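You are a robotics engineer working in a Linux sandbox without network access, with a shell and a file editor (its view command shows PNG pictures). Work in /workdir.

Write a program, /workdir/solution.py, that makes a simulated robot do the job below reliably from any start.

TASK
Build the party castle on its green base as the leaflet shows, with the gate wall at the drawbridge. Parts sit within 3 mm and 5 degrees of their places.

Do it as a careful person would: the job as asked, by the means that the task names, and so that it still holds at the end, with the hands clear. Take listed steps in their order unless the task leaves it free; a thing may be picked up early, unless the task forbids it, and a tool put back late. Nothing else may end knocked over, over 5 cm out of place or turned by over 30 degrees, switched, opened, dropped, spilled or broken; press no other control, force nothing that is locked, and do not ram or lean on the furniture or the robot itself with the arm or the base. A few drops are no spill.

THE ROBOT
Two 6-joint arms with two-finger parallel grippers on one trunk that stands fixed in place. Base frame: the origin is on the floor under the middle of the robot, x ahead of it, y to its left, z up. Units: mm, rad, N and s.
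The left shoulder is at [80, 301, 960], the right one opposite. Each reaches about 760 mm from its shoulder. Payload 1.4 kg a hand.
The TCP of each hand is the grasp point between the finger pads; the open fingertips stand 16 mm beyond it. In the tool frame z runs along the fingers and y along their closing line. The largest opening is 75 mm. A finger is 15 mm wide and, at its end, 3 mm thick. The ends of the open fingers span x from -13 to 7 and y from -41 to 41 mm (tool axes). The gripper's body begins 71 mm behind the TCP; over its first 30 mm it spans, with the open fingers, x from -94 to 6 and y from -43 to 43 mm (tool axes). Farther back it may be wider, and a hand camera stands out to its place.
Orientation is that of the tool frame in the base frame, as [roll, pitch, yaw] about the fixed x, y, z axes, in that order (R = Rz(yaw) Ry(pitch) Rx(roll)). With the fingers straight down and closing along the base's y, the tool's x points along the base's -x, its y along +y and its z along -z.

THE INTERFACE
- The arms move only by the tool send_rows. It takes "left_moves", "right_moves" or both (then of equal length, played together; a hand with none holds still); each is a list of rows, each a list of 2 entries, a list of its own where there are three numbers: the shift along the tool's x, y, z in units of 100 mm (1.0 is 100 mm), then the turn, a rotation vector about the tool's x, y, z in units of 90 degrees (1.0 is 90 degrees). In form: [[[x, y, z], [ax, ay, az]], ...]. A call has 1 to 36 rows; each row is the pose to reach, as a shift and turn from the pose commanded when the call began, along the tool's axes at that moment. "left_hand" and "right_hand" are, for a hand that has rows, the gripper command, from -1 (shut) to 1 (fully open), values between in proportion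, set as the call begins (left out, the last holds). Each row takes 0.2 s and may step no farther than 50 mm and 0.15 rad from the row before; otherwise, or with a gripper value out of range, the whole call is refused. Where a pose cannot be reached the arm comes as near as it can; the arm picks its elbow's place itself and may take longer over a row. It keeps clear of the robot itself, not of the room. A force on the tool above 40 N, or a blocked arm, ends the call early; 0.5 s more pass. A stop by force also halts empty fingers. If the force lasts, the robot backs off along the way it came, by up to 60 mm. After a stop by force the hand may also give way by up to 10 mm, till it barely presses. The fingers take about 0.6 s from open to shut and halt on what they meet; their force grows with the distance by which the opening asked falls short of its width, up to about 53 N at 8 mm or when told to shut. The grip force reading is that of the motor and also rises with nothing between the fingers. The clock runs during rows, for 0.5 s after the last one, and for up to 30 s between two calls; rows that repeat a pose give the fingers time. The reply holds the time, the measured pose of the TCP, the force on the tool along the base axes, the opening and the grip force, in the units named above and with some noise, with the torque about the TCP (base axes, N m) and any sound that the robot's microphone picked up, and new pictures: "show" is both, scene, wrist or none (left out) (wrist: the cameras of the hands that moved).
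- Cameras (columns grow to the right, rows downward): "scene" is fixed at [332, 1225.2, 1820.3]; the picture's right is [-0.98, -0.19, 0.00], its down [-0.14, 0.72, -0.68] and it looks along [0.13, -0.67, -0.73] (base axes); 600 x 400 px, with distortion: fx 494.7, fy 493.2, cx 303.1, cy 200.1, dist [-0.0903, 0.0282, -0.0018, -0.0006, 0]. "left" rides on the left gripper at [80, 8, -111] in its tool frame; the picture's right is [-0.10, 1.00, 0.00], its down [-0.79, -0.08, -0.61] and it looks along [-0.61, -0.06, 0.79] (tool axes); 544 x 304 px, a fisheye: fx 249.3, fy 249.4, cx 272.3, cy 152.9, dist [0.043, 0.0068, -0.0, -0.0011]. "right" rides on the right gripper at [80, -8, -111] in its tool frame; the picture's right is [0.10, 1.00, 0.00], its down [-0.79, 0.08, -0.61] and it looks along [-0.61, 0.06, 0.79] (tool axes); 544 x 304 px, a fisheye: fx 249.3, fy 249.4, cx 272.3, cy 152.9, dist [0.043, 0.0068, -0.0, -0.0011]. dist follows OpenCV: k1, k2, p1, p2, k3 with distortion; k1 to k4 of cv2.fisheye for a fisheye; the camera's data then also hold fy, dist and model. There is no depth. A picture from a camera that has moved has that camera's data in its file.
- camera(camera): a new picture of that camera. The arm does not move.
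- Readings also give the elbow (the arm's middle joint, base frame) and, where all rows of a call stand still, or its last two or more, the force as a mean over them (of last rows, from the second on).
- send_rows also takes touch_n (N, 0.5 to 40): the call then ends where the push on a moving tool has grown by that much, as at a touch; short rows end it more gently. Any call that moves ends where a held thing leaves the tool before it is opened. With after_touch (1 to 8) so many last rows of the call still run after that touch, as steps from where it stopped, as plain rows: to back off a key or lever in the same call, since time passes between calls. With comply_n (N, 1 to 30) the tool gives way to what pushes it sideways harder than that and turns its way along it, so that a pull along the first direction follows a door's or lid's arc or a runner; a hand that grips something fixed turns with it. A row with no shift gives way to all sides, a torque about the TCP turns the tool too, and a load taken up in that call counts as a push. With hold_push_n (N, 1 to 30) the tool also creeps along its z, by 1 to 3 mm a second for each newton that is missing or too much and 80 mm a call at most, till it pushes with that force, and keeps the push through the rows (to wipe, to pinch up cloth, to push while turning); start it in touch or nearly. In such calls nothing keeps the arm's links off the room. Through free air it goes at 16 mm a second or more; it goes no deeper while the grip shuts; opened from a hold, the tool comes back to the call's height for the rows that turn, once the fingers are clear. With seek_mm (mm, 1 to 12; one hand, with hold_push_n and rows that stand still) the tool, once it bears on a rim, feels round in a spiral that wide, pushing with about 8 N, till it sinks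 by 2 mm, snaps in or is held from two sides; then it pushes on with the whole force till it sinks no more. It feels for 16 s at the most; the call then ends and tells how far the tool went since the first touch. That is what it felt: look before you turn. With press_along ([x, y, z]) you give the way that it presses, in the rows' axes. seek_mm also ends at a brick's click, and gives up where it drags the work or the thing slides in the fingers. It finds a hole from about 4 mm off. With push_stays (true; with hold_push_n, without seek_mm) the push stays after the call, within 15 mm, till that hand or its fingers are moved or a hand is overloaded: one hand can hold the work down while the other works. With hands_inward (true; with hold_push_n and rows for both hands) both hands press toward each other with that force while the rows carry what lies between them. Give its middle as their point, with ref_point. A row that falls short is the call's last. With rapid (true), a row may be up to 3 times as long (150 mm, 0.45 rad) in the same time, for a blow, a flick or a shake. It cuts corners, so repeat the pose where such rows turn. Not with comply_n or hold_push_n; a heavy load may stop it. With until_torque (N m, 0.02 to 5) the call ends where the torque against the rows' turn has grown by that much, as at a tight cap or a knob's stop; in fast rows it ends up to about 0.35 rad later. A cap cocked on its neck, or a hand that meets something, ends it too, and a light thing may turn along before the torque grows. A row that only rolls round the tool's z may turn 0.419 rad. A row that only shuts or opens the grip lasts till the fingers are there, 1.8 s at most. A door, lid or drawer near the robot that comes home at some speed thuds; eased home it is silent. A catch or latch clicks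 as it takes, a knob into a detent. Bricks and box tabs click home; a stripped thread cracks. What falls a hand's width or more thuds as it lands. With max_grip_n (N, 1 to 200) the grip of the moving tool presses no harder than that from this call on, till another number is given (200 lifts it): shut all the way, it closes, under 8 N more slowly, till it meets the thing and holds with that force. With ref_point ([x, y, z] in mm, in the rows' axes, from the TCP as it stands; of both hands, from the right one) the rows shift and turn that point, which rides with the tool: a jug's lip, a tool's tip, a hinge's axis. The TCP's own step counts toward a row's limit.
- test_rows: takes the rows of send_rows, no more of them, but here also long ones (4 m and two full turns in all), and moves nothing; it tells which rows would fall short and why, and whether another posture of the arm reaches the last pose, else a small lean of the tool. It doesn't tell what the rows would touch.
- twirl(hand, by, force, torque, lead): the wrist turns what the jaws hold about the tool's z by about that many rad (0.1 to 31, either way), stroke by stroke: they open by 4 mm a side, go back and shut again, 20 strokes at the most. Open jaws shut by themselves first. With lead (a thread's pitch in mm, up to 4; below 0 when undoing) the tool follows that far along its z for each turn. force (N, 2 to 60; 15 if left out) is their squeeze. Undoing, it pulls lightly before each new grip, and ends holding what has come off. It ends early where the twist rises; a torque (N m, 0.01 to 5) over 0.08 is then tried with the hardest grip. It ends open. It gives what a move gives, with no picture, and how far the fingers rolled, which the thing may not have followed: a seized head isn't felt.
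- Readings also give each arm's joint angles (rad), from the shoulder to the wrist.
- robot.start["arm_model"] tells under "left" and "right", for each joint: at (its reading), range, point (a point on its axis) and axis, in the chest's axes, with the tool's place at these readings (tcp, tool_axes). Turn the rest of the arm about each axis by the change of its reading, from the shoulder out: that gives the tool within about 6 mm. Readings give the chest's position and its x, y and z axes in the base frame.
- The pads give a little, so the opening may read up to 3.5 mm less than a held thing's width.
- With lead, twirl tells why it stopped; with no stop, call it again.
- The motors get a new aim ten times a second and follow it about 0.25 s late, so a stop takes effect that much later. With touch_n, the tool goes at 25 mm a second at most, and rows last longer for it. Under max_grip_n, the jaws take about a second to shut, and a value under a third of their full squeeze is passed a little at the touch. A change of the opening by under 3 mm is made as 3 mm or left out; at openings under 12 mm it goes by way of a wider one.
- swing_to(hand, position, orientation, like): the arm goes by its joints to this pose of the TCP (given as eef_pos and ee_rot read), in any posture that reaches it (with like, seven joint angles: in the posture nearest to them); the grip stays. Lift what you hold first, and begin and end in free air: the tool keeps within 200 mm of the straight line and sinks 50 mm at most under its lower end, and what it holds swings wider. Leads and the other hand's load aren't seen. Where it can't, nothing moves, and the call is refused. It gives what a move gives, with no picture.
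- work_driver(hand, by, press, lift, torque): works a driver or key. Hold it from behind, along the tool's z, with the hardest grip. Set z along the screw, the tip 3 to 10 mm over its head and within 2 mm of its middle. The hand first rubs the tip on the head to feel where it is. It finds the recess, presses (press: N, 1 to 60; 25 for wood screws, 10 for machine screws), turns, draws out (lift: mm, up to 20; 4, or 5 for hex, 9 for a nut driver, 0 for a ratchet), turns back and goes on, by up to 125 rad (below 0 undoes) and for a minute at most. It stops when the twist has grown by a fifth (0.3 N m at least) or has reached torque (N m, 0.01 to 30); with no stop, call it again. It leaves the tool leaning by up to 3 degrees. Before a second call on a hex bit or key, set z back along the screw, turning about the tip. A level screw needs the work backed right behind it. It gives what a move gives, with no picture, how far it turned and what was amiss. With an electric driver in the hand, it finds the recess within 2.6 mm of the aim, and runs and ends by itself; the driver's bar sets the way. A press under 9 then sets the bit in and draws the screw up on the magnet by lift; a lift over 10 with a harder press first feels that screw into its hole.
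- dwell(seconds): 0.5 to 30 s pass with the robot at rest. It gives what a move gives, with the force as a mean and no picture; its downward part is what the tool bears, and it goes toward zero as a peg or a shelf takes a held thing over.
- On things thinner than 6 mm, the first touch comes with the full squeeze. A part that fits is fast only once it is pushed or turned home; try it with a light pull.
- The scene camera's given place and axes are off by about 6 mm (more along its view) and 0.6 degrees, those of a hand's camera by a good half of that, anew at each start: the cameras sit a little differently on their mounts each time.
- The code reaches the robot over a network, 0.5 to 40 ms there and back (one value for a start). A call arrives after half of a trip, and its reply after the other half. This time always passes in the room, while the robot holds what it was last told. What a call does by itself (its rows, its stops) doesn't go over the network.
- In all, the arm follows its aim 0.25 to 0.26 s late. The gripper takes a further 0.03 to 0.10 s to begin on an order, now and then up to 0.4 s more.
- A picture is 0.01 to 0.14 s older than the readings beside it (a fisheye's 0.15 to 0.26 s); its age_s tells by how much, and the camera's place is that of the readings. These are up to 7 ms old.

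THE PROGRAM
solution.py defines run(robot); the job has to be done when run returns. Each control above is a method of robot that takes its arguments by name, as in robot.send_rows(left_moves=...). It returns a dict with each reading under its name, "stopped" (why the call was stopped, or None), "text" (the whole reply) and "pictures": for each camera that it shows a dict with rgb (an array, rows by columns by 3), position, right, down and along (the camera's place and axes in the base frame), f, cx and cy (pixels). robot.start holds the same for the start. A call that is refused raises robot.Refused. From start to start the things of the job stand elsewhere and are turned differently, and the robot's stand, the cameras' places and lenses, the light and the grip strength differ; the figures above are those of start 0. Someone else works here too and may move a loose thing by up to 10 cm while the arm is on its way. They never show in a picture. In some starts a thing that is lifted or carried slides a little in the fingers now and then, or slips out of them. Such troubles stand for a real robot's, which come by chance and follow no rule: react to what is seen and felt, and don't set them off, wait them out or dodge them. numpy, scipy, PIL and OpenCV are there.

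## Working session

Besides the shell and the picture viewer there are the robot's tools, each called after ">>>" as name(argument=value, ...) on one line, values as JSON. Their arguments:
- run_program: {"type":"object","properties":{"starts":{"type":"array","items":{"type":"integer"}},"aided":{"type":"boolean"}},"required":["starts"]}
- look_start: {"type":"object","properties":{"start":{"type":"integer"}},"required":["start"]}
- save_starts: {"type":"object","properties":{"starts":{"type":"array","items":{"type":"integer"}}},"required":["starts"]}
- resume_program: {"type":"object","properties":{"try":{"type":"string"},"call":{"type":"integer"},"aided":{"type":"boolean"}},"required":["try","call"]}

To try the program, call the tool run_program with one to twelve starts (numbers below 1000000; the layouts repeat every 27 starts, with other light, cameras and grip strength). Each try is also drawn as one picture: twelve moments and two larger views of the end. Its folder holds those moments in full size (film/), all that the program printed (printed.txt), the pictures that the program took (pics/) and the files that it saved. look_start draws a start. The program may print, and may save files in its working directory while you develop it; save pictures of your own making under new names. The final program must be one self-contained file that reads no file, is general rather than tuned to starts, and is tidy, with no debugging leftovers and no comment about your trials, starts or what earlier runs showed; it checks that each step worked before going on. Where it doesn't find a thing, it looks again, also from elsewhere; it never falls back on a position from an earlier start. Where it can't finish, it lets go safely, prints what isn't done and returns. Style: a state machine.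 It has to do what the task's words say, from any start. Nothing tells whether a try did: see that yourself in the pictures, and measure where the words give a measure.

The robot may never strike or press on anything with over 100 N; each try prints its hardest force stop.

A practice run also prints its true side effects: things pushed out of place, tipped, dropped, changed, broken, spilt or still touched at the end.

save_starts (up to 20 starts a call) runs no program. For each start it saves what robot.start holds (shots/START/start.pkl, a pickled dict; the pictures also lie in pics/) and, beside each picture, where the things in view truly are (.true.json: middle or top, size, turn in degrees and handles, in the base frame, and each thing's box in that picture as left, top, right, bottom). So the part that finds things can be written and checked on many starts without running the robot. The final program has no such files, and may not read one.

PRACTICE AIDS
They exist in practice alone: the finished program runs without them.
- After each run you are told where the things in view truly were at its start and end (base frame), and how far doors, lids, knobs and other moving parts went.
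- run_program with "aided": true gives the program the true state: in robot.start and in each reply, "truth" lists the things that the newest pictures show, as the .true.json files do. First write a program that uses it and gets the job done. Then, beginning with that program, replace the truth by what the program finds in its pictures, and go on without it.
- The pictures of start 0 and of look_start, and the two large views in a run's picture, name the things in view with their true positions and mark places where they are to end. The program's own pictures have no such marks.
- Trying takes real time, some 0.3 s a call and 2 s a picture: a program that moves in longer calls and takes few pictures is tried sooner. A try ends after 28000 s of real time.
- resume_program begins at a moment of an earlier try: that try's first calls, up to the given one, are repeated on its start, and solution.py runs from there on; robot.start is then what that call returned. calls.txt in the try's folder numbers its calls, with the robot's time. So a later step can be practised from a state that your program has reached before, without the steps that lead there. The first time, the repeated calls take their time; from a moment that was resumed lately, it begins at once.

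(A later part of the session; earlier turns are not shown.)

```bash
cd /workdir && cat src/b_shapes.py src/a_geometry.py
```

```text
# ---------------------------------------------------------------- shapes

# Colours as log(red / green) and log(blue / green), how far they may be washed out or deepened
# (as shares of that), how far they may stray sideways, and the range of their brightness.
PAINTS = {
    "green": (-0.66, -0.74, 0.45, 2.5, 0.30, 10, 300),
    "brown": (0.52, -0.42, 0.65, 2.0, 0.20, 10, 300),
    "purple": (0.42, 0.76, 0.45, 2.0, 0.22, 10, 300),
    "blue": (-0.60, 0.52, 0.50, 2.5, 0.25, 10, 300),
    "lilac": (0.42, 0.76, 0.2, 2.0, 0.22, 10, 300),  # purple and blue as they may look at a roof's glossy rim
    "azure": (-0.60, 0.52, 0.0, 2.5, 0.25, 10, 300),
    "pink": (0.55, 0.28, 0.50, 2.0, 0.17, 30, 300),
    "yellow": (0.15, -1.05, 0.62, 2.0, 0.20, 45, 300),
    "gold": (0.15, -1.05, 0.33, 2.0, 0.24, 40, 300),  # yellow as it may look at a glancing angle
    "wood": (0.17, -0.40, 0.62, 1.6, 0.11, 45, 300),
    "cream": (0.05, -0.15, 0.15, 1.75, 0.10, 55, 300),
    "ivory": (0.05, -0.15, 0.0, 2.6, 0.13, 45, 300),  # cream as it may look near the wooden table
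    "violet": (0.42, 0.76, 0.08, 2.0, 0.26, 10, 300),  # purple as a small patch of it may look
    "grey": (-0.03, 0.07, -0.4, 3.5, 0.10, 48, 300),
    "stone": (-0.10, 0.0, -0.7, 2.2, 0.16, 38, 300),  # grey as it may look in shade and in the light of its neighbours
    "black": (0.01, -0.01, -12.0, 12.0, 0.15, -10, 95),
    "board": (0.19, -0.07, 0.3, 2.0, 0.10, 15, 130),
}
PAINT_NAMES = list(PAINTS)
PAINT_TABLE = np.array(list(PAINTS.values()), np.float32)
OUTLINE, DARKER = -1, -2  # what lies beyond an edge, where that is not a paint


class Solid:
    """A convex piece of a thing."""

    def __init__(self, corners, paint=None, bevel=0.0):
        self.corners = np.asarray(corners, float)
        self.paint, self.bevel = paint, bevel
        self.hull = ConvexHull(self.corners)
        self.planes = np.unique(self.hull.equations.round(5), axis=0)

    def edges(self):
        """Yields the ends of each edge and the normals of its two faces."""
        hull = self.hull
        for i, neighbours in enumerate(hull.neighbors):
            for k, j in enumerate(neighbours):
                first, second = hull.equations[i, :3], hull.equations[j, :3]
                if j > i and first @ second < 0.9999:
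                    yield *self.corners[np.delete(hull.simplices[i], k)], first, second

    def skin(self, spacing):
        """Points all over the surface, with their normals."""
        points, normals = [], []
        for simplex, plane in zip(self.hull.simplices, self.hull.equations):
            a, b, c = self.corners[simplex]
            n = math.ceil(max(norm(a - b), norm(b - c), norm(c - a)) / spacing * 1.5)
            shares = np.array([(i, j, n - i - j) for i in range(n + 1) for j in range(n + 1 - i)]) / n
            points.append(shares @ [a, b, c])
            normals.append(np.tile(plane[:3], (len(shares), 1)))
        points, normals = np.vstack(points), np.vstack(normals)
        kept = np.unique(np.round(points / spacing), axis=0, return_index=True)[1]
        return points[kept], normals[kept]


def box(xs, ys, zs, paint=None, bevel=0.0):
    return Solid(list(itertools.product(xs, ys, zs)), paint, bevel)


def circle(radius, z, count):
    return [(radius * math.cos(a), radius * math.sin(a), z) for a in np.arange(count) * 2 * math.pi / count]


def turned(profile, count, paint=None):
    return Solid([corner for radius, z in profile for corner in circle(radius, z, count)], paint)


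class Mark:
    """Lines on a face, running anticlockwise round a patch of paint, or with that paint on their left."""

    def __init__(self, corners, normal, inside, beyond, closed=True):
        corners = np.asarray(corners, float)
        self.lines = list(zip(corners, np.roll(corners, -1, 0)))[:None if closed else -1]
        self.normal, self.inside, self.beyond = np.asarray(normal, float), inside, beyond


class Shape:
    """A rigid thing: solids that hide and obstruct, and the edges by which it is found in pictures."""

    def __init__(self, solids, marks=(), spacing=2.5, hull=None, motley=False):
        """The outline is that of the painted solids, or that of `hull` if one is given; `motley` ones show against each other."""
        self.solids, self.motley = solids, motley
        self.corners = np.vstack([solid.corners for solid in solids])
        self.centre = (self.corners.min(0) + self.corners.max(0)) / 2
        self.radius = norm(self.corners - self.centre).max()
        self.planes = np.vstack([solid.planes for solid in solids]).astype(np.float32)
        self.starts = np.cumsum([0] + [len(solid.planes) for solid in solids[:-1]])
        rows = []
        for solid in [hull] if hull else solids:
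            if solid.paint:
                rows += [self.edge_rows(a, b, first, second, solid.bevel, solid.paint, OUTLINE, spacing)
                         for a, b, first, second in solid.edges()]
        for mark in marks:
            rows += [self.edge_rows(a, b, mark.normal, mark.normal, 0, mark.inside, mark.beyond, spacing)
                     for a, b in mark.lines]
        self.edges = np.vstack(rows) if rows else np.zeros((0, 15))

    @staticmethod
    def edge_rows(start, end, first, second, bevel, inside, beyond, spacing):
        points = along(start, end, spacing, 1.0)
        paints = [PAINT_NAMES.index(paint) if paint in PAINTS else paint for paint in (inside, beyond)]
        common = np.concatenate([unit(end - start), first, second, [bevel], paints])
        return np.hstack([points, np.tile(common, (len(points), 1))])

    def distance(self, points):
        """How far points lie outside (a little short near corners); negative inside."""
        heights = self.planes[:, :3] @ np.asarray(points, np.float32).T + self.planes[:, 3:]
        return np.maximum.reduceat(heights, self.starts).min(0)

    def hides(self, eye, points, grow=0.0):
        """Whether the shape, grown by so much, lies between the eye and each point."""
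        rays = points - eye
        share = np.clip((rays @ (self.centre - eye)) / (rays * rays).sum(1), 0, 1)
        near = norm(eye + share[:, None] * rays - self.centre) < self.radius + 2 * abs(grow)
        hidden = np.zeros(len(points), bool)
        if near.any():
            height = (self.planes[:, :3] @ eye + self.planes[:, 3] - grow).astype(np.float32)[:, None]
            slope = self.planes[:, :3] @ rays[near].astype(np.float32).T
            crossing = -height / np.where(abs(slope) < 1e-6, 1e-6, slope)
            enter = np.maximum.reduceat(np.where(slope <= -1e-6, crossing, 0), self.starts)
            leave = np.minimum.reduceat(np.where(slope <= -1e-6, 1, crossing), self.starts)
            hidden[near] = (np.maximum(enter, 0) < np.minimum(leave, 1)).any(0)
        return hidden

    def visible_edges(self, eye):
        """Edge points that the eye sees: places, directions, outward directions and the paints on both sides.
        A flat face that is seen almost edge on mirrors the room, and its far edges are left out."""
        rays = unit(self.edges[:, :3] - eye)
        first, second = (self.edges[:, 6:9] * rays).sum(1), (self.edges[:, 9:12] * rays).sum(1)
        outline = self.edges[:, 14] == OUTLINE
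        glancing = (np.minimum(first, second) > -0.08) & ((self.edges[:, 6:9] * self.edges[:, 9:12]).sum(1) < 0.5)
        kept = np.where(outline, (first * second < 0) & ~glancing, first < -0.2) & (abs((self.edges[:, 3:6] * rays).sum(1)) < 0.96)
        rows, rays, outline = self.edges[kept], rays[kept], outline[kept]
        normals = rows[:, 6:9] + rows[:, 9:12]
        outward = unit(cross(rays, rows[:, 3:6]))
        outward[outline] *= np.sign((outward * normals).sum(1))[outline, None]
        points = rows[:, :3] + rows[:, 12:13] * (outward - normals)
        beside = rows[:, :3] + 1.0 * outward + (0 if self.motley else 400) * rays
        kept = ~self.hides(eye, np.where(outline[:, None], beside, points - 1.5 * rays))
        return points[kept], rows[kept, 3:6], outward[kept], rows[kept, 13:15].astype(int)


def rectangle(xs, ys, z=0.0):
    return [(xs[0], ys[0], z), (xs[1], ys[0], z), (xs[1], ys[1], z), (xs[0], ys[1], z)]


# The castle as the leaflet shows it, in the frame of the base's top; the drawbridge points along -y.
SOCKETS = [(-70, -65), (70, -65), (70, 75), (-70, 75)]
SOCKET_HALF, SOCKET_DEPTH, BASE_HEIGHT = 22.7, 8.0, 18.0
TOWER_HALF, TOWER_HEIGHT, PEG_HEIGHT = 22.0, 100.0, 10.0
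GROOVE_HALF, GROOVE_DEPTH = 4.0, 6.0
WINDOW_MIDDLE, WINDOW_HALF, WINDOW_HEIGHTS = 13.0, 3.0, (66.0, 84.0)
WALL_HALF, WALL_THICK, WALL_HEIGHT, GATE_HEIGHT = 53.0, 6.0, 62.0, 78.0
MERLON, MERLON_HEIGHT = 106 / 7, 8.0
ROOF_RADIUS, ROOF_SKIRT, ROOF_HEIGHT, ROOF_TOP, ROOF_HOLE = 27.0, 13.0, 54.0, 6.75, 3.8
POLE_RADIUS, FLAG_HEIGHT, PENNANT_LENGTH, PENNANT_HEIGHT = 2.5, 62.0, 34.5, 22.0

# The boards that the walls and the flags come on, in frames on the table under their middles.
BOARD_HEIGHT, BOARD_ROW = 9.0, (-93, -31, 31, 93)
RACK_PLACES = [standing(x, 55, BOARD_HEIGHT, -math.pi / 2) for x in BOARD_ROW]
STAND_PLACES = [standing(x, -80, 7, -math.pi / 2) for x in BOARD_ROW]

# The leaflet leans back from its lower edge, which lies along y; it is known by two of its green pictures.
PAGE = turn(Y, 30 * DEG) @ turn(Z, -math.pi / 2) @ turn(X, math.pi / 2)
PAGE_PATCHES = [rectangle((106.5, 195), (15, 109)), [(-197, 188, 0), (-143, 162, 0), (-106, 193, 0), (-158, 213, 0)]]


def base_shape():
    marks = [Mark(rectangle((x - SOCKET_HALF, x + SOCKET_HALF), (y - SOCKET_HALF, y + SOCKET_HALF))[::-1],
                  Z, "green", DARKER) for x, y in SOCKETS]
    marks.append(Mark(np.roll(rectangle((-18, 18), (-108.5, -69)), -1, 0), Z, "brown", "green", closed=False))
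    xs, ys, heights = (-105, 105), (-110, 110), (-BASE_HEIGHT, 0)
    (left, front), (right, back) = SOCKETS[0], SOCKETS[2]

    def strips(low, first, second, high):
        return [(low, first - SOCKET_HALF), (first + SOCKET_HALF, second - SOCKET_HALF), (second + SOCKET_HALF, high)]

    solids = [box(xs, ys, (-BASE_HEIGHT, -SOCKET_DEPTH))]
    solids += [box(strip, ys, heights) for strip in strips(xs[0], left, right, xs[1])]
    solids += [box(xs, strip, heights) for strip in strips(ys[0], front, back, ys[1])]
    return Shape(solids, marks, spacing=3.5, hull=box(xs, ys, heights, "green", 0.5))


def tower_shape():
    core, heights = TOWER_HALF - GROOVE_DEPTH, (0, TOWER_HEIGHT)
    top = TOWER_HEIGHT + PEG_HEIGHT
    solids = [box((-core, core), (-core, core), heights),
              turned([(6, TOWER_HEIGHT), (6, top - 1.5), (4.5, top)], 16)]
    marks = []
    for x, y in itertools.product((-1, 1), repeat=2):
        solids.append(box((x * GROOVE_HALF, x * TOWER_HALF), (y * GROOVE_HALF, y * TOWER_HALF), heights, "ivory", 0.5))
    for quarter in range(4):
        face = turn(Z, quarter * math.pi / 2) @ frame((0, -TOWER_HALF, 0)) @ turn(X, math.pi / 2)
        for side in (-1, 1):
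            window = rectangle((side * WINDOW_MIDDLE - WINDOW_HALF, side * WINDOW_MIDDLE + WINDOW_HALF), WINDOW_HEIGHTS)
            marks.append(Mark(apply(face, window), face[:3, 2], "violet", "ivory"))
            rim = [(side * GROOVE_HALF, TOWER_HEIGHT - 2, 0), (side * GROOVE_HALF, 2, 0)][::side]
            marks.append(Mark(apply(face, rim), face[:3, 2], "ivory", DARKER, closed=False))
    return Shape(solids, marks)


def wall_shape(height, paint):
    faces, top = (-WALL_THICK / 2, WALL_THICK / 2), height - MERLON_HEIGHT
    solids = [box((-WALL_HALF, WALL_HALF), faces, (0, top), paint, 0.4)]
    for left in np.linspace(-WALL_HALF, WALL_HALF - MERLON, 4):
        solids.append(box((left, left + MERLON), faces, (top - 2, height), paint, 0.4))
    return Shape(solids)


def roof_shape(paint):
    cone = turned([(ROOF_RADIUS, 0), (ROOF_RADIUS, ROOF_SKIRT), (ROOF_TOP, ROOF_HEIGHT)], 40, paint)
    return Shape([cone], [Mark(circle(ROOF_HOLE, ROOF_HEIGHT, 12)[::-1], Z, paint, DARKER)])


def flag_shape():
    outline = [(2, FLAG_HEIGHT - PENNANT_HEIGHT), (PENNANT_LENGTH, FLAG_HEIGHT - PENNANT_HEIGHT / 2), (2, FLAG_HEIGHT)]
    pennant = Solid([(x, y, z) for x, z in outline for y in (-1.5, 1.5)], "gold")
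    return Shape([turned([(POLE_RADIUS, 0), (POLE_RADIUS, FLAG_HEIGHT)], 16, "wood"), pennant], spacing=1.5, motley=True)


def board_shape(fittings):
    return Shape([box((-139, 139), (-134, 134), (0, BOARD_HEIGHT), "board"), *fittings], spacing=5.0)


def leaflet_shape():
    corners = apply(PAGE, rectangle((-210, 210), (0, 297)))
    return Shape([Solid(np.vstack([corners, corners * [1, 1, 0]]))],
                 [Mark(apply(PAGE, patch), PAGE[:3, 2], "green", "cream") for patch in PAGE_PATCHES], spacing=3.0)


SHAPES = {
    "rack": board_shape([box((x - 13, x + 13), (y - 8, y + 8), (0, 21)) for x in BOARD_ROW for y in (20, 90)]),
    "stand": board_shape([box((-115, 115), (-92, -68), (BOARD_HEIGHT, 27), "wood")]), "leaflet": leaflet_shape(),
    "base": base_shape(), "tower": tower_shape(), "flag": flag_shape(),
    "wall": wall_shape(WALL_HEIGHT, "stone"), "gate": wall_shape(GATE_HEIGHT, "pink"),
    "blue roof": roof_shape("azure"), "purple roof": roof_shape("lilac"),
}
"""Builds the party castle with two arms and their hand cameras.

Poses are 4 x 4 matrices in the base frame (mm, rad).
"""
import collections
import contextlib
import copy
import functools
import itertools
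import math

import cv2
import numpy as np
from scipy.spatial import ConvexHull
from scipy.spatial.transform import Rotation

# ---------------------------------------------------------------- geometry

DEG = math.pi / 180
X, Y, Z = np.eye(3)


def rotation(vector):
    return cv2.Rodrigues(np.asarray(vector, float))[0]


def rotvec(matrix):
    sine = 0.5 * np.array([matrix[2, 1] - matrix[1, 2], matrix[0, 2] - matrix[2, 0], matrix[1, 0] - matrix[0, 1]])
    size, cosine = math.sqrt(sine @ sine), 0.5 * (matrix[0, 0] + matrix[1, 1] + matrix[2, 2] - 1)
    if size < 1e-4:
        return sine if cosine > 0 else Rotation.from_matrix(matrix).as_rotvec()
    return sine * math.atan2(size, cosine) / size


def frame(position=(0, 0, 0), axes=None):
    pose = np.eye(4)
    pose[:3, 3] = position
    if axes is not None:
        pose[:3, :3] = axes
    return pose


def turn(axis, angle):
    return frame(axes=rotation(axis * angle))


def standing(x, y, z, yaw=0.0):
    return frame((x, y, z), rotation(Z * yaw))


def inverse(pose):
    return frame(-pose[:3, 3] @ pose[:3, :3], pose[:3, :3].T)


def apply(pose, points):
    return np.asarray(points, float) @ pose[:3, :3].T + pose[:3, 3]


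def nudge(pose, step):
    """Shifts a pose and turns it about its own origin, both along the outer axes."""
    return frame(pose[:3, 3] + step[:3], rotation(step[3:]) @ pose[:3, :3])


def difference(pose, other):
    """The step that nudges `other` into `pose`."""
    return np.concatenate([pose[:3, 3] - other[:3, 3], rotvec(pose[:3, :3] @ other[:3, :3].T)])


def shifted(pose, shift):
    return frame(shift) @ pose


def norm(vectors):
    return np.sqrt((np.asarray(vectors) ** 2).sum(-1))


def unit(vectors):
    return vectors / (norm(vectors)[..., None] + 1e-12)


def cross(a, b):
    return a[..., [1, 2, 0]] * b[..., [2, 0, 1]] - a[..., [2, 0, 1]] * b[..., [1, 2, 0]]


def wrap(angle, period=2 * math.pi):
    return (angle + period / 2) % period - period / 2


def yaw_of(pose):
    return math.atan2(pose[1, 0], pose[0, 0])


def lean_of(pose):
    return math.acos(min(1.0, max(-1.0, pose[2, 2])))


def along(start, end, spacing, trim=0.0):
    """Evenly spaced points on a segment."""
    length = norm(end - start)
    trim = min(trim, length / 2)
    count = max(1, round((length - 2 * trim) / spacing))
    shares = (trim + (np.arange(count) + 0.5) * (length - 2 * trim) / count) / length
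    return start + shares[:, None] * (end - start)
```

```bash
cd /workdir && cat src/y_workshop.py
```

```text
# ---------------------------------------------------------------- the robot at its table

KIT = collections.Counter(slot.kind for step in STEPS for slot in step)
LOW = Body(np.eye(4), Shape([box((170, 1500), (-1500, 1500), (600, 852))]))  # where things not yet seen may stand
FAR = Body(np.eye(4), Shape([box((560, 1500), (-1500, 1500), (600, 1500))]))
ASIDE = Body(np.eye(4), Shape([box((-500, 250), (690, 1500), (600, 1090))]))  # where a chair may stand before the table
# The wall behind the table and the furniture beyond its right end, in the frame of the rack.
BEYOND = Shape([box((450, 1500), (-1500, 1500), (-100, 800)), box((170, 1500), (-1500, -242), (-100, 800))])
SURVEY = [(260, 300), (260, 560), (440, 600), (450, 330), (640, 590), (650, 360), (560, 470), (330, 440),
          (270, -180), (280, -400), (460, -420), (460, -200), (650, -350), (620, -160), (370, -300)]
CAMERA_DOUBT = spread(3, 0.7)
HOLD_DOUBT, SLIDE_DOUBT = spread([1.5, 0.3, 1.5], [0.6, 2.5, 0.6]), spread([3, 0.5, 3], [1.2, 5, 1.2])
FLAG_HOLD_DOUBT = spread([1.5, 0.8, 1.5], [1.0, 2.5, 2.0])  # a flag can turn on its pole between the pads
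IN_PLACE = spread([0.5, 0.5, 0.3], [0.6, 0.6, 1.5])
FLAG_LEAN = frame(Z * FLAG_DEPTH / 2) @ turn(Y, 3.4 * DEG) @ frame(-Z * FLAG_DEPTH / 2)  # its pennant tips it in its hole


def turned_weight(weight, pose):
    """A weight matrix given along a pose's axes, along the outer axes."""
    axes = np.kron(np.eye(2), pose[:3, :3])
    return axes @ weight @ axes.T


class Workshop:
    """Both arms, what is known of the things round them, and the moves and looks that every step is made of."""

    def __init__(self, robot):
        self.arms = [Arm(robot, side) for side in SIDES]
        self.arms[0].other, self.arms[1].other = self.arms[::-1]
        self.chance = np.random.default_rng(0)
        self.base = None
        self.parts = []
        self.placed = {}  # the part in each slot that is filled
        self.fixtures = []
        self.fences = [LOW, FAR, ASIDE]

    # ---- what is where

    def things(self):
        held = [arm.load for arm in self.arms]
        return [thing for thing in [self.base, *self.parts] if thing and thing not in held]

    def free_arms(self):
        return [arm for arm in self.arms if not arm.load]

    def loose(self):
        return [part for part in self.things()[1:] if part not in self.placed.values()]

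    def missing(self):
        return KIT - collections.Counter(part.kind for part in self.parts)

    def obstacles(self, without=None):
        lowered = [Body(shifted(fixture.pose, -Z * TOUCH), fixture.shape) for fixture in self.fixtures]
        return [TABLE_TOP, *self.fences, *lowered, *(thing for thing in self.things() if thing is not without)]

    def fence_in(self):
        """Fences off the room round the table, as what has been found on it shows where that stands."""
        fixtures = {fixture.kind: fixture.pose for fixture in self.fixtures}
        edge = min(body.corners[:, 1].min() for body in self.things() + self.fixtures)
        front = min(body.corners[:, 0].min() for body in [self.base, *self.fixtures]) - 80
        rack = fixtures.get("rack", standing(390, edge + 215, TABLE))
        self.fences = [Body(standing(*rack[:3, 3], wrap(yaw_of(rack), math.pi)), BEYOND), Body(frame(X * (front - 250)), ASIDE.shape)]
        if "leaflet" not in fixtures:
            self.fences.append(Body(frame(X * 120), FAR.shape))

    def ground(self, points, margin=0.0):
        """The height of the table, board or base under each point; with a margin, points near an edge count as beyond it."""
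        heights = np.full(len(points), TABLE)
        for body in [self.base, *(fixture for fixture in self.fixtures if fixture.kind in HOLDERS)]:
            half = body.shape.solids[0].corners.max(0)[:2]
            inside = (abs(apply(inverse(body.pose), points)[:, :2]) < half - margin).all(1)
            heights[inside] = BASE_TOP if body is self.base else TABLE + BOARD_HEIGHT
        return heights

    def straighten(self, part):
        """Takes the small errors out of a loose part's pose that show in how it rests."""
        axes = part.pose[:3, :3]
        nearest = axes[:, abs(axes[2]).argmax()] * np.sign(axes[2, abs(axes[2]).argmax()])
        if nearest[2] > math.cos(5 * DEG):
            part.pose = nudge(part.pose, np.concatenate([np.zeros(3), cross(nearest, Z)]))
        corners = part.corners
        part.pose = shifted(part.pose, Z * np.clip((self.ground(corners, 5) - corners[:, 2]).max(), 0, 6))

    def seat(self, slot):
        """Where a part has to go, as the parts that are to hold it stand."""
        pose = self.base.pose @ slot.pose
        if not slot.supports:
            return pose
        mouth, spots, moved = pose[:3, 3] + Z * slot.depth, [], []
        for support in slot.supports:
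            due = self.base.pose @ support.pose
            spots.append(mouth + 0.73 * (due[:3, 3] - mouth) * [1, 1, 0])
            moved.append(apply(self.placed[support].pose @ inverse(due), spots[-1]))
        twist = cross(unit(spots[-1] - spots[0]), unit(moved[-1] - moved[0])) * Z
        return nudge(pose, np.concatenate([np.mean(moved, 0) - np.mean(spots, 0), twist]))

    def blocked(self, slot, part):
        """Whether another loose part is in a part's way into a slot."""
        skin = apply(self.seat(slot), part_balls(part.shape)[..., :3].reshape(-1, 3))
        return any(other.distance(skin + Z * rise).min() < 0 for other in self.loose() if other is not part for rise in (0, slot.depth))

    def free_rests(self, part):
        """Poses in which a part could be set down on flat, free spots, the roomiest spot first."""
        grid = np.array(list(itertools.product(np.arange(200.0, 640, 15), np.arange(-480.0, 640, 15), [TABLE])))
        outline = ConvexHull(np.vstack([body.corners for body in self.fixtures + self.things()])[:, :2]).equations
        grid = grid[(grid[:, :2] @ outline[:, :2].T + outline[:, 2]).max(1) < -40]
        grid[:, 2] = self.ground(grid)
        flat = np.all([self.ground(grid + offset) == grid[:, 2] for offset in circle(42, 0, 12)], 0)
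        grid = grid[flat & (grid[:, 2] < BASE_TOP)]
        room = np.min([body.distance(grid + Z * 16) for body in self.things() + self.fences if body is not part]
                      + [np.where(height > 12, np.inf, height) for height in (body.distance(grid + Z * 16) + 6 for body in self.fixtures)], 0)
        merit = np.minimum(room, 110) - 0.25 * np.min([abs(norm((grid - hub(sign))[:, :2]) - 390) for sign in SIDES.values()], 0)
        merit[room < 48] = -np.inf
        while len(grid) and np.isfinite(merit.max()):
            spot = grid[merit.argmax()]
            merit[norm(grid - spot) < 60] = -np.inf
            rests = [resting(part.kind, lean) for lean, _ in HANDLING[part.kind].rests]
            poses = [standing(*spot, yaw * DEG) @ shifted(rest, -apply(rest, part.shape.centre) * [1, 1, 0])
                     for rest, (_, yaw) in zip(rests, HANDLING[part.kind].rests)]
            skin = part_balls(part.shape)[..., :3].reshape(-1, 3)
            yield [pose for pose in poses if min(body.distance(apply(pose, skin) + Z * 10).min()
                                                 for body in self.obstacles(part)) > 9]

    # ---- moving

    def space(self, arm, more=()):
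        """Everything that an arm has to keep clear of as things stand."""
        other = arm.other.bodies() + ([arm.other.load] if arm.other.load else [])
        return Space(arm, [*self.obstacles(), *other, *more], arm.opening, arm.load and Body(arm.hold, arm.load.shape))

    def try_move(self, arm, posture):
        """Takes an arm to a posture, if there is a free way."""
        if arm.adrift:
            arm.synchronise()
        found = route(self.space(arm), arm.joints, posture, self.chance)
        if found:
            arm.follow(found[0], np.clip(10 + found[1], 14, 44))
            arm.adrift |= (abs(arm.aim - arm.read) > 3 * DRAG).any()
        return bool(found)

    def move(self, arm, posture):
        if not self.try_move(arm, posture):
            raise Trouble(f"no free way for the {arm.side} arm")

    def rise(self, arm):
        """Lifts a hand straight up, as far as it needs to come free with what it holds."""
        tools, postures = arm.within_reach(shifted(arm.tool, Z * 128))
        best = self.space(arm).clearance(postures, 9.0).argmax()
        if best:
            arm.line(tools[best], 12)

    def back_off(self, arm):
        """Draws the fingers away from a part, half upward and half back; at the limit of its reach, in the way that is left."""
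        tool = arm.tool
        goals = [backed_off(tool, BACK_OFF), shifted(tool, Z * BACK_OFF), tool @ frame(-Z * BACK_OFF)]
        tools = max((arm.within_reach(goal)[0] for goal in goals), key=lambda tools: min(len(tools), 10))
        if len(tools) > 1:
            arm.line(tools[-1], 14)

    def park(self, arm):
        """Takes an arm to its place at the side; if it is hemmed in, the other arm gives way first."""
        if stride(arm.parked, arm.joints) > 30:
            if not self.try_move(arm, arm.parked):
                self.rise(arm)
                self.try_move(arm.other, arm.other.parked)
                self.move(arm, arm.parked)
            arm.synchronise()

    # ---- looking

    def vantages(self, arm, points, distances, cost, more=()):
        """Free postures that have the points in the picture, in the order of cost(postures, eyes)."""
        postures, eyes = lookouts(arm, np.mean(points, 0), *distances, self.chance)
        space, order, room = self.space(arm, more), np.argsort(cost(postures, eyes)), ROOMY + 20 * bool(more)
        for first in range(0, len(order), 40):
            batch = postures[order[first:first + 40]]
            for posture in batch[space.clearance(batch, room) >= room]:
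                if arm.camera(posture).unhidden(points, () if more else arm.other.bodies()).mean() > 0.85:
                    yield posture

    def look_from(self, arm, postures):
        """A picture from the first of some postures that the arm can get to, in a list; or an empty list."""
        for posture in itertools.islice(postures, 3):
            if self.try_move(arm, posture):
                return [arm.look()]
        return []

    def look_down(self, arm, spot, radius, distances):
        """A picture of a spot from as steeply above as the arm conveniently can."""
        return self.look_from(arm, self.vantages(arm, np.add(circle(radius, 0, 8), spot), distances, lambda postures, eyes: (
            0.25 * stride(postures, arm.joints) + 400 * np.arccos(unit(eyes - spot)[:, 2]))))

    def find_base(self):
        for (x, y), arm in itertools.product([(440, 55), (520, 150), (360, -50), (400, 200), (520, -80)], self.free_arms()):
            views = self.look_down(arm, (x, y, BASE_TOP), 150, (400, 470))
            pose = spot_base(views[0]) if views else None
            self.park(arm)
            if pose is not None:
                return pose
        return None

    def base_views(self, arm, count):
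        """Pictures of the base and what stands on it, from postures as unlike one another as can be."""
        taken, views = [arm.joints], []
        top = max(thing.corners[:, 2].max() for thing in [self.base, *self.placed.values()]) - BASE_TOP
        rim = apply(self.base.pose, circle(90, 0.3 * top, 8) + circle(90, top, 8))
        for _ in range(count):
            views += self.look_from(arm, self.vantages(arm, rim, np.add((170, 380), top / 2), lambda postures, eyes: (
                0.2 * stride(postures, taken[-1]) - np.min([stride(postures, earlier) for earlier in taken], 0))))
            taken.append(arm.joints)
        self.park(arm)
        return views

    def flag_views(self, arm, flag):
        """Pictures slantwise onto either face of a flag's pennant, which show best where that points."""
        middle, views = apply(flag.pose, (14, 0, FLAG_HEIGHT - 14)), []

        def awkwardness(side, postures, eyes):
            ahead, aside, up = (unit(eyes - middle) @ flag.pose[:3, :3]).T
            return 0.1 * stride(postures, arm.joints) + 600 * abs(aside - side / 2) + 200 * np.maximum(0, -ahead) - 100 * up

        self.park(arm.other)
        for side in (-1, 1):
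            views += self.look_from(arm, self.vantages(arm, np.add(circle(45, 0, 8), middle), (170, 270),
                                                       functools.partial(awkwardness, side)))
        return views

    def calibrate(self):
        """Finds where each camera sits from its view of the fingers, and each arm's errors from views of the base.
        Returns the pictures, if enough of them agree."""
        views = []
        for arm in self.arms:
            own = self.base_views(arm, 12)
            first, fingers = own[0], Body(np.eye(4), hand_shape(round(arm.opening)))
            screens = first.screens
            for view in own:
                view.pose, view.screens, view.gripper = arm.given_mount, [], Body(frame((0, 0, -1000)), fingers.shape)
            fit(own[:8], [fingers], [Belief(first, spread(3, 0.35))]
                + [Belief(view, spread(0.001, 0.001), np.eye(4), first) for view in own[1:8]], reaches=(12, 8, 4, 2, 1.5))
            arm.calibration.mount = first.pose
            for view in own:
                view.screens, view.gripper = screens, arm.gripper()
            views += own
        for reaches in ((25, 15, 8, 4, 2, 1.5), (12, 8, 4, 2, 1.5), (8, 4, 2, 1.5)):
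            fixes = []
            for view in views:
                view.pose = view.arm.calibration.camera(view.read, view.strain)
                sightings, covariances = fit([view], [self.base], [Belief(view, spread(15, 4))], reaches=reaches)
                count, share = agreement(sightings, self.base)
                if count > 150 and share > 0.7:
                    fixes.append(base_fix(view.arm.calibration, view, self.base, covariances[view]))
            if not fixes:
                return []
            misses = calibrate([arm.calibration for arm in self.arms], fixes, self.base)
        for view in views:
            view.pose = view.arm.calibration.camera(view.read, view.strain)
        agreed = [sum(miss < 8 for fix, miss in zip(fixes, misses) if fix.calibration is arm.calibration) for arm in self.arms]
        return views if min(agreed) >= 7 else []

    def survey(self, spots):
        """Pictures of spots on the table, each by the arm on its side."""
        views = []
        for arm in self.arms:
            own = [(x, y, TABLE + 40) for x, y in spots if (y - 40) * arm.sign > 0]
            if own:
                self.park(arm.other)
                arm.grip(0, 1, max_grip_n=10)
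            for spot in own:
                views += self.look_down(arm, spot, 80, (270, 400))
        return views

    def recognise(self, views):
        """Adds the parts and fixtures that are not yet known and that the pictures show."""
        for kind in ("leaflet", "gate", "rack", "wall", "rack", "blue roof", "purple roof", "tower", "flag", "stand", "flag"):
            known = self.things() + self.fixtures
            if kind in FIXTURES and not any(fixture.kind == kind for fixture in self.fixtures):
                self.fixtures += search(kind, 1, views, known)
            elif self.missing()[kind]:
                self.parts += search(kind, self.missing()[kind], views, known)
        for part in self.loose():
            self.straighten(part)

    def confirm(self, thing, views, belief, reaches=(16, 10, 5, 2.5, 1.5), least=0.3):
        """Fits a thing to pictures, as the last of them has it. It keeps its pose if it is not there, or (None) if
        they can't tell."""
        before, earlier = thing.pose, [copy.copy(view) for view in views[:-1]]
        beliefs = [belief] + [Belief(view, spread(1.5, 0.3)) for view in earlier]
        sightings = fit(earlier + views[-1:], [thing], beliefs, self.things() + self.fixtures, reaches)[0]
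        verdict = shown(sightings[-1:], thing, least)
        if not verdict:
            thing.pose = before
        return verdict

    def best_fit(self, part, starts, views, weight, enough):
        """Puts a part where it fits the pictures best: where it is thought to be, or else near one of some other poses.
        Returns the share of its edges that are found there; the search ends where that is `enough`."""
        fits, expected = [], part.pose
        for part.pose in [expected, *starts]:
            sightings = fit(views, [part], [Belief(part, weight)], self.things(), (8, 4, 2, 1.5))[0]
            count, total = sum(each.agreeing() for each in sightings), sum(len(each.points) for each in sightings)
            surprise = 10 * bool(fits) + min(20, norm(difference(part.pose, expected)[3:]) / DEG)
            fits.append((1.8 * count - 0.8 * total - surprise, part.pose, count / max(1, total)))
            if agreement(sightings[-1:], part)[1] > enough:
                break
        _, part.pose, share = max(fits, key=lambda entry: entry[0])
        return share

    def find_slide(self, arm, views):
        """Looks for the held part wherever it may have slid to since it was taken."""
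        tool = arm.load.pose @ inverse(arm.hold)
        closing, pads = tool[:3, 1], tool @ frame(Z * 6)
        starts = [shifted(pads @ turn(Y, angle * DEG) @ frame(-Z * 6) @ arm.first_hold, distance * (closing * closing[2] - Z))
                  for angle in (0, -10, 10, -20, 20) for distance in (0, 7, -7, 14, 21, 28)]
        self.best_fit(arm.load, starts, views, turned_weight(SLIDE_DOUBT, tool), 0.72)

    def find_twist(self, slot, flag, views):
        """Looks for a flag in its roof whichever way its pennant may point, and notes how it stands."""
        seat = self.seat(slot)
        flag.pose, *starts = (standing(*seat[:3, 3], yaw_of(flag.pose) + angle * DEG) @ FLAG_LEAN
                              for angle in sorted(range(-180, 180, 12), key=abs))
        share = self.best_fit(flag, starts, views, spread(0.7, [1.5, 1.5, 6]), 0.85)
        flag.stance = inverse(self.base.pose) @ flag.pose
        return share

    def gone(self, view):
        """The loose things that a picture should show and doesn't."""
        absent = []
        for part in self.loose() + [self.base] * (not self.placed):
            pose = part.pose
            if norm(part.centre - view.pose[:3, 3]) < 420 and view.shows(part.corners).mean() > 0.6:
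                if self.confirm(part, [view], Belief(part, spread(5, 4))) is False or norm(difference(part.pose, pose)[:3]) > 14:
                    absent.append(part)
                part.pose = pose
        return absent

    def castle_beliefs(self, views):
        """What is known of the cameras, the base and the parts on it before they are fitted to pictures."""
        base = self.base
        return ([Belief(view, CAMERA_DOUBT) for view in views] + [Belief(base, spread([2, 2, 0.05], [0.05, 0.05, 0.7]))]
                + [Belief(part, IN_PLACE, part.stance, base) for part in self.placed.values()])

    def fit_castle(self, views, part=None, belief=None):
        """Fits the cameras and the castle to pictures, and then a part too if its belief is given; returns the sightings."""
        built, beliefs = [self.base, *self.placed.values()], self.castle_beliefs(views)
        others = [*self.things(), *self.fixtures, *([part] if part else [])]
        if belief:
            return fit(views, built + [part], beliefs + [belief], others, (6, 3, 2, 1.5))[0]
        return fit(views, built, beliefs, others, (16, 8, 4, 2))[0]

    def check_castle(self, views, part=None):
        """Fits the cameras and the castle to pictures; returns the pieces of it that they should show and don't."""
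        sightings = self.fit_castle(views, part)
        unsure = [(slot, flag) for slot, flag in self.placed.items() if slot in FLAGS and shown(sightings, flag) is False]
        for slot, flag in unsure:
            self.find_twist(slot, flag, views)
        if unsure:
            sightings = self.fit_castle(views, part)
        return [body for body in [self.base, *self.placed.values()] if shown(sightings, body) is False]
```

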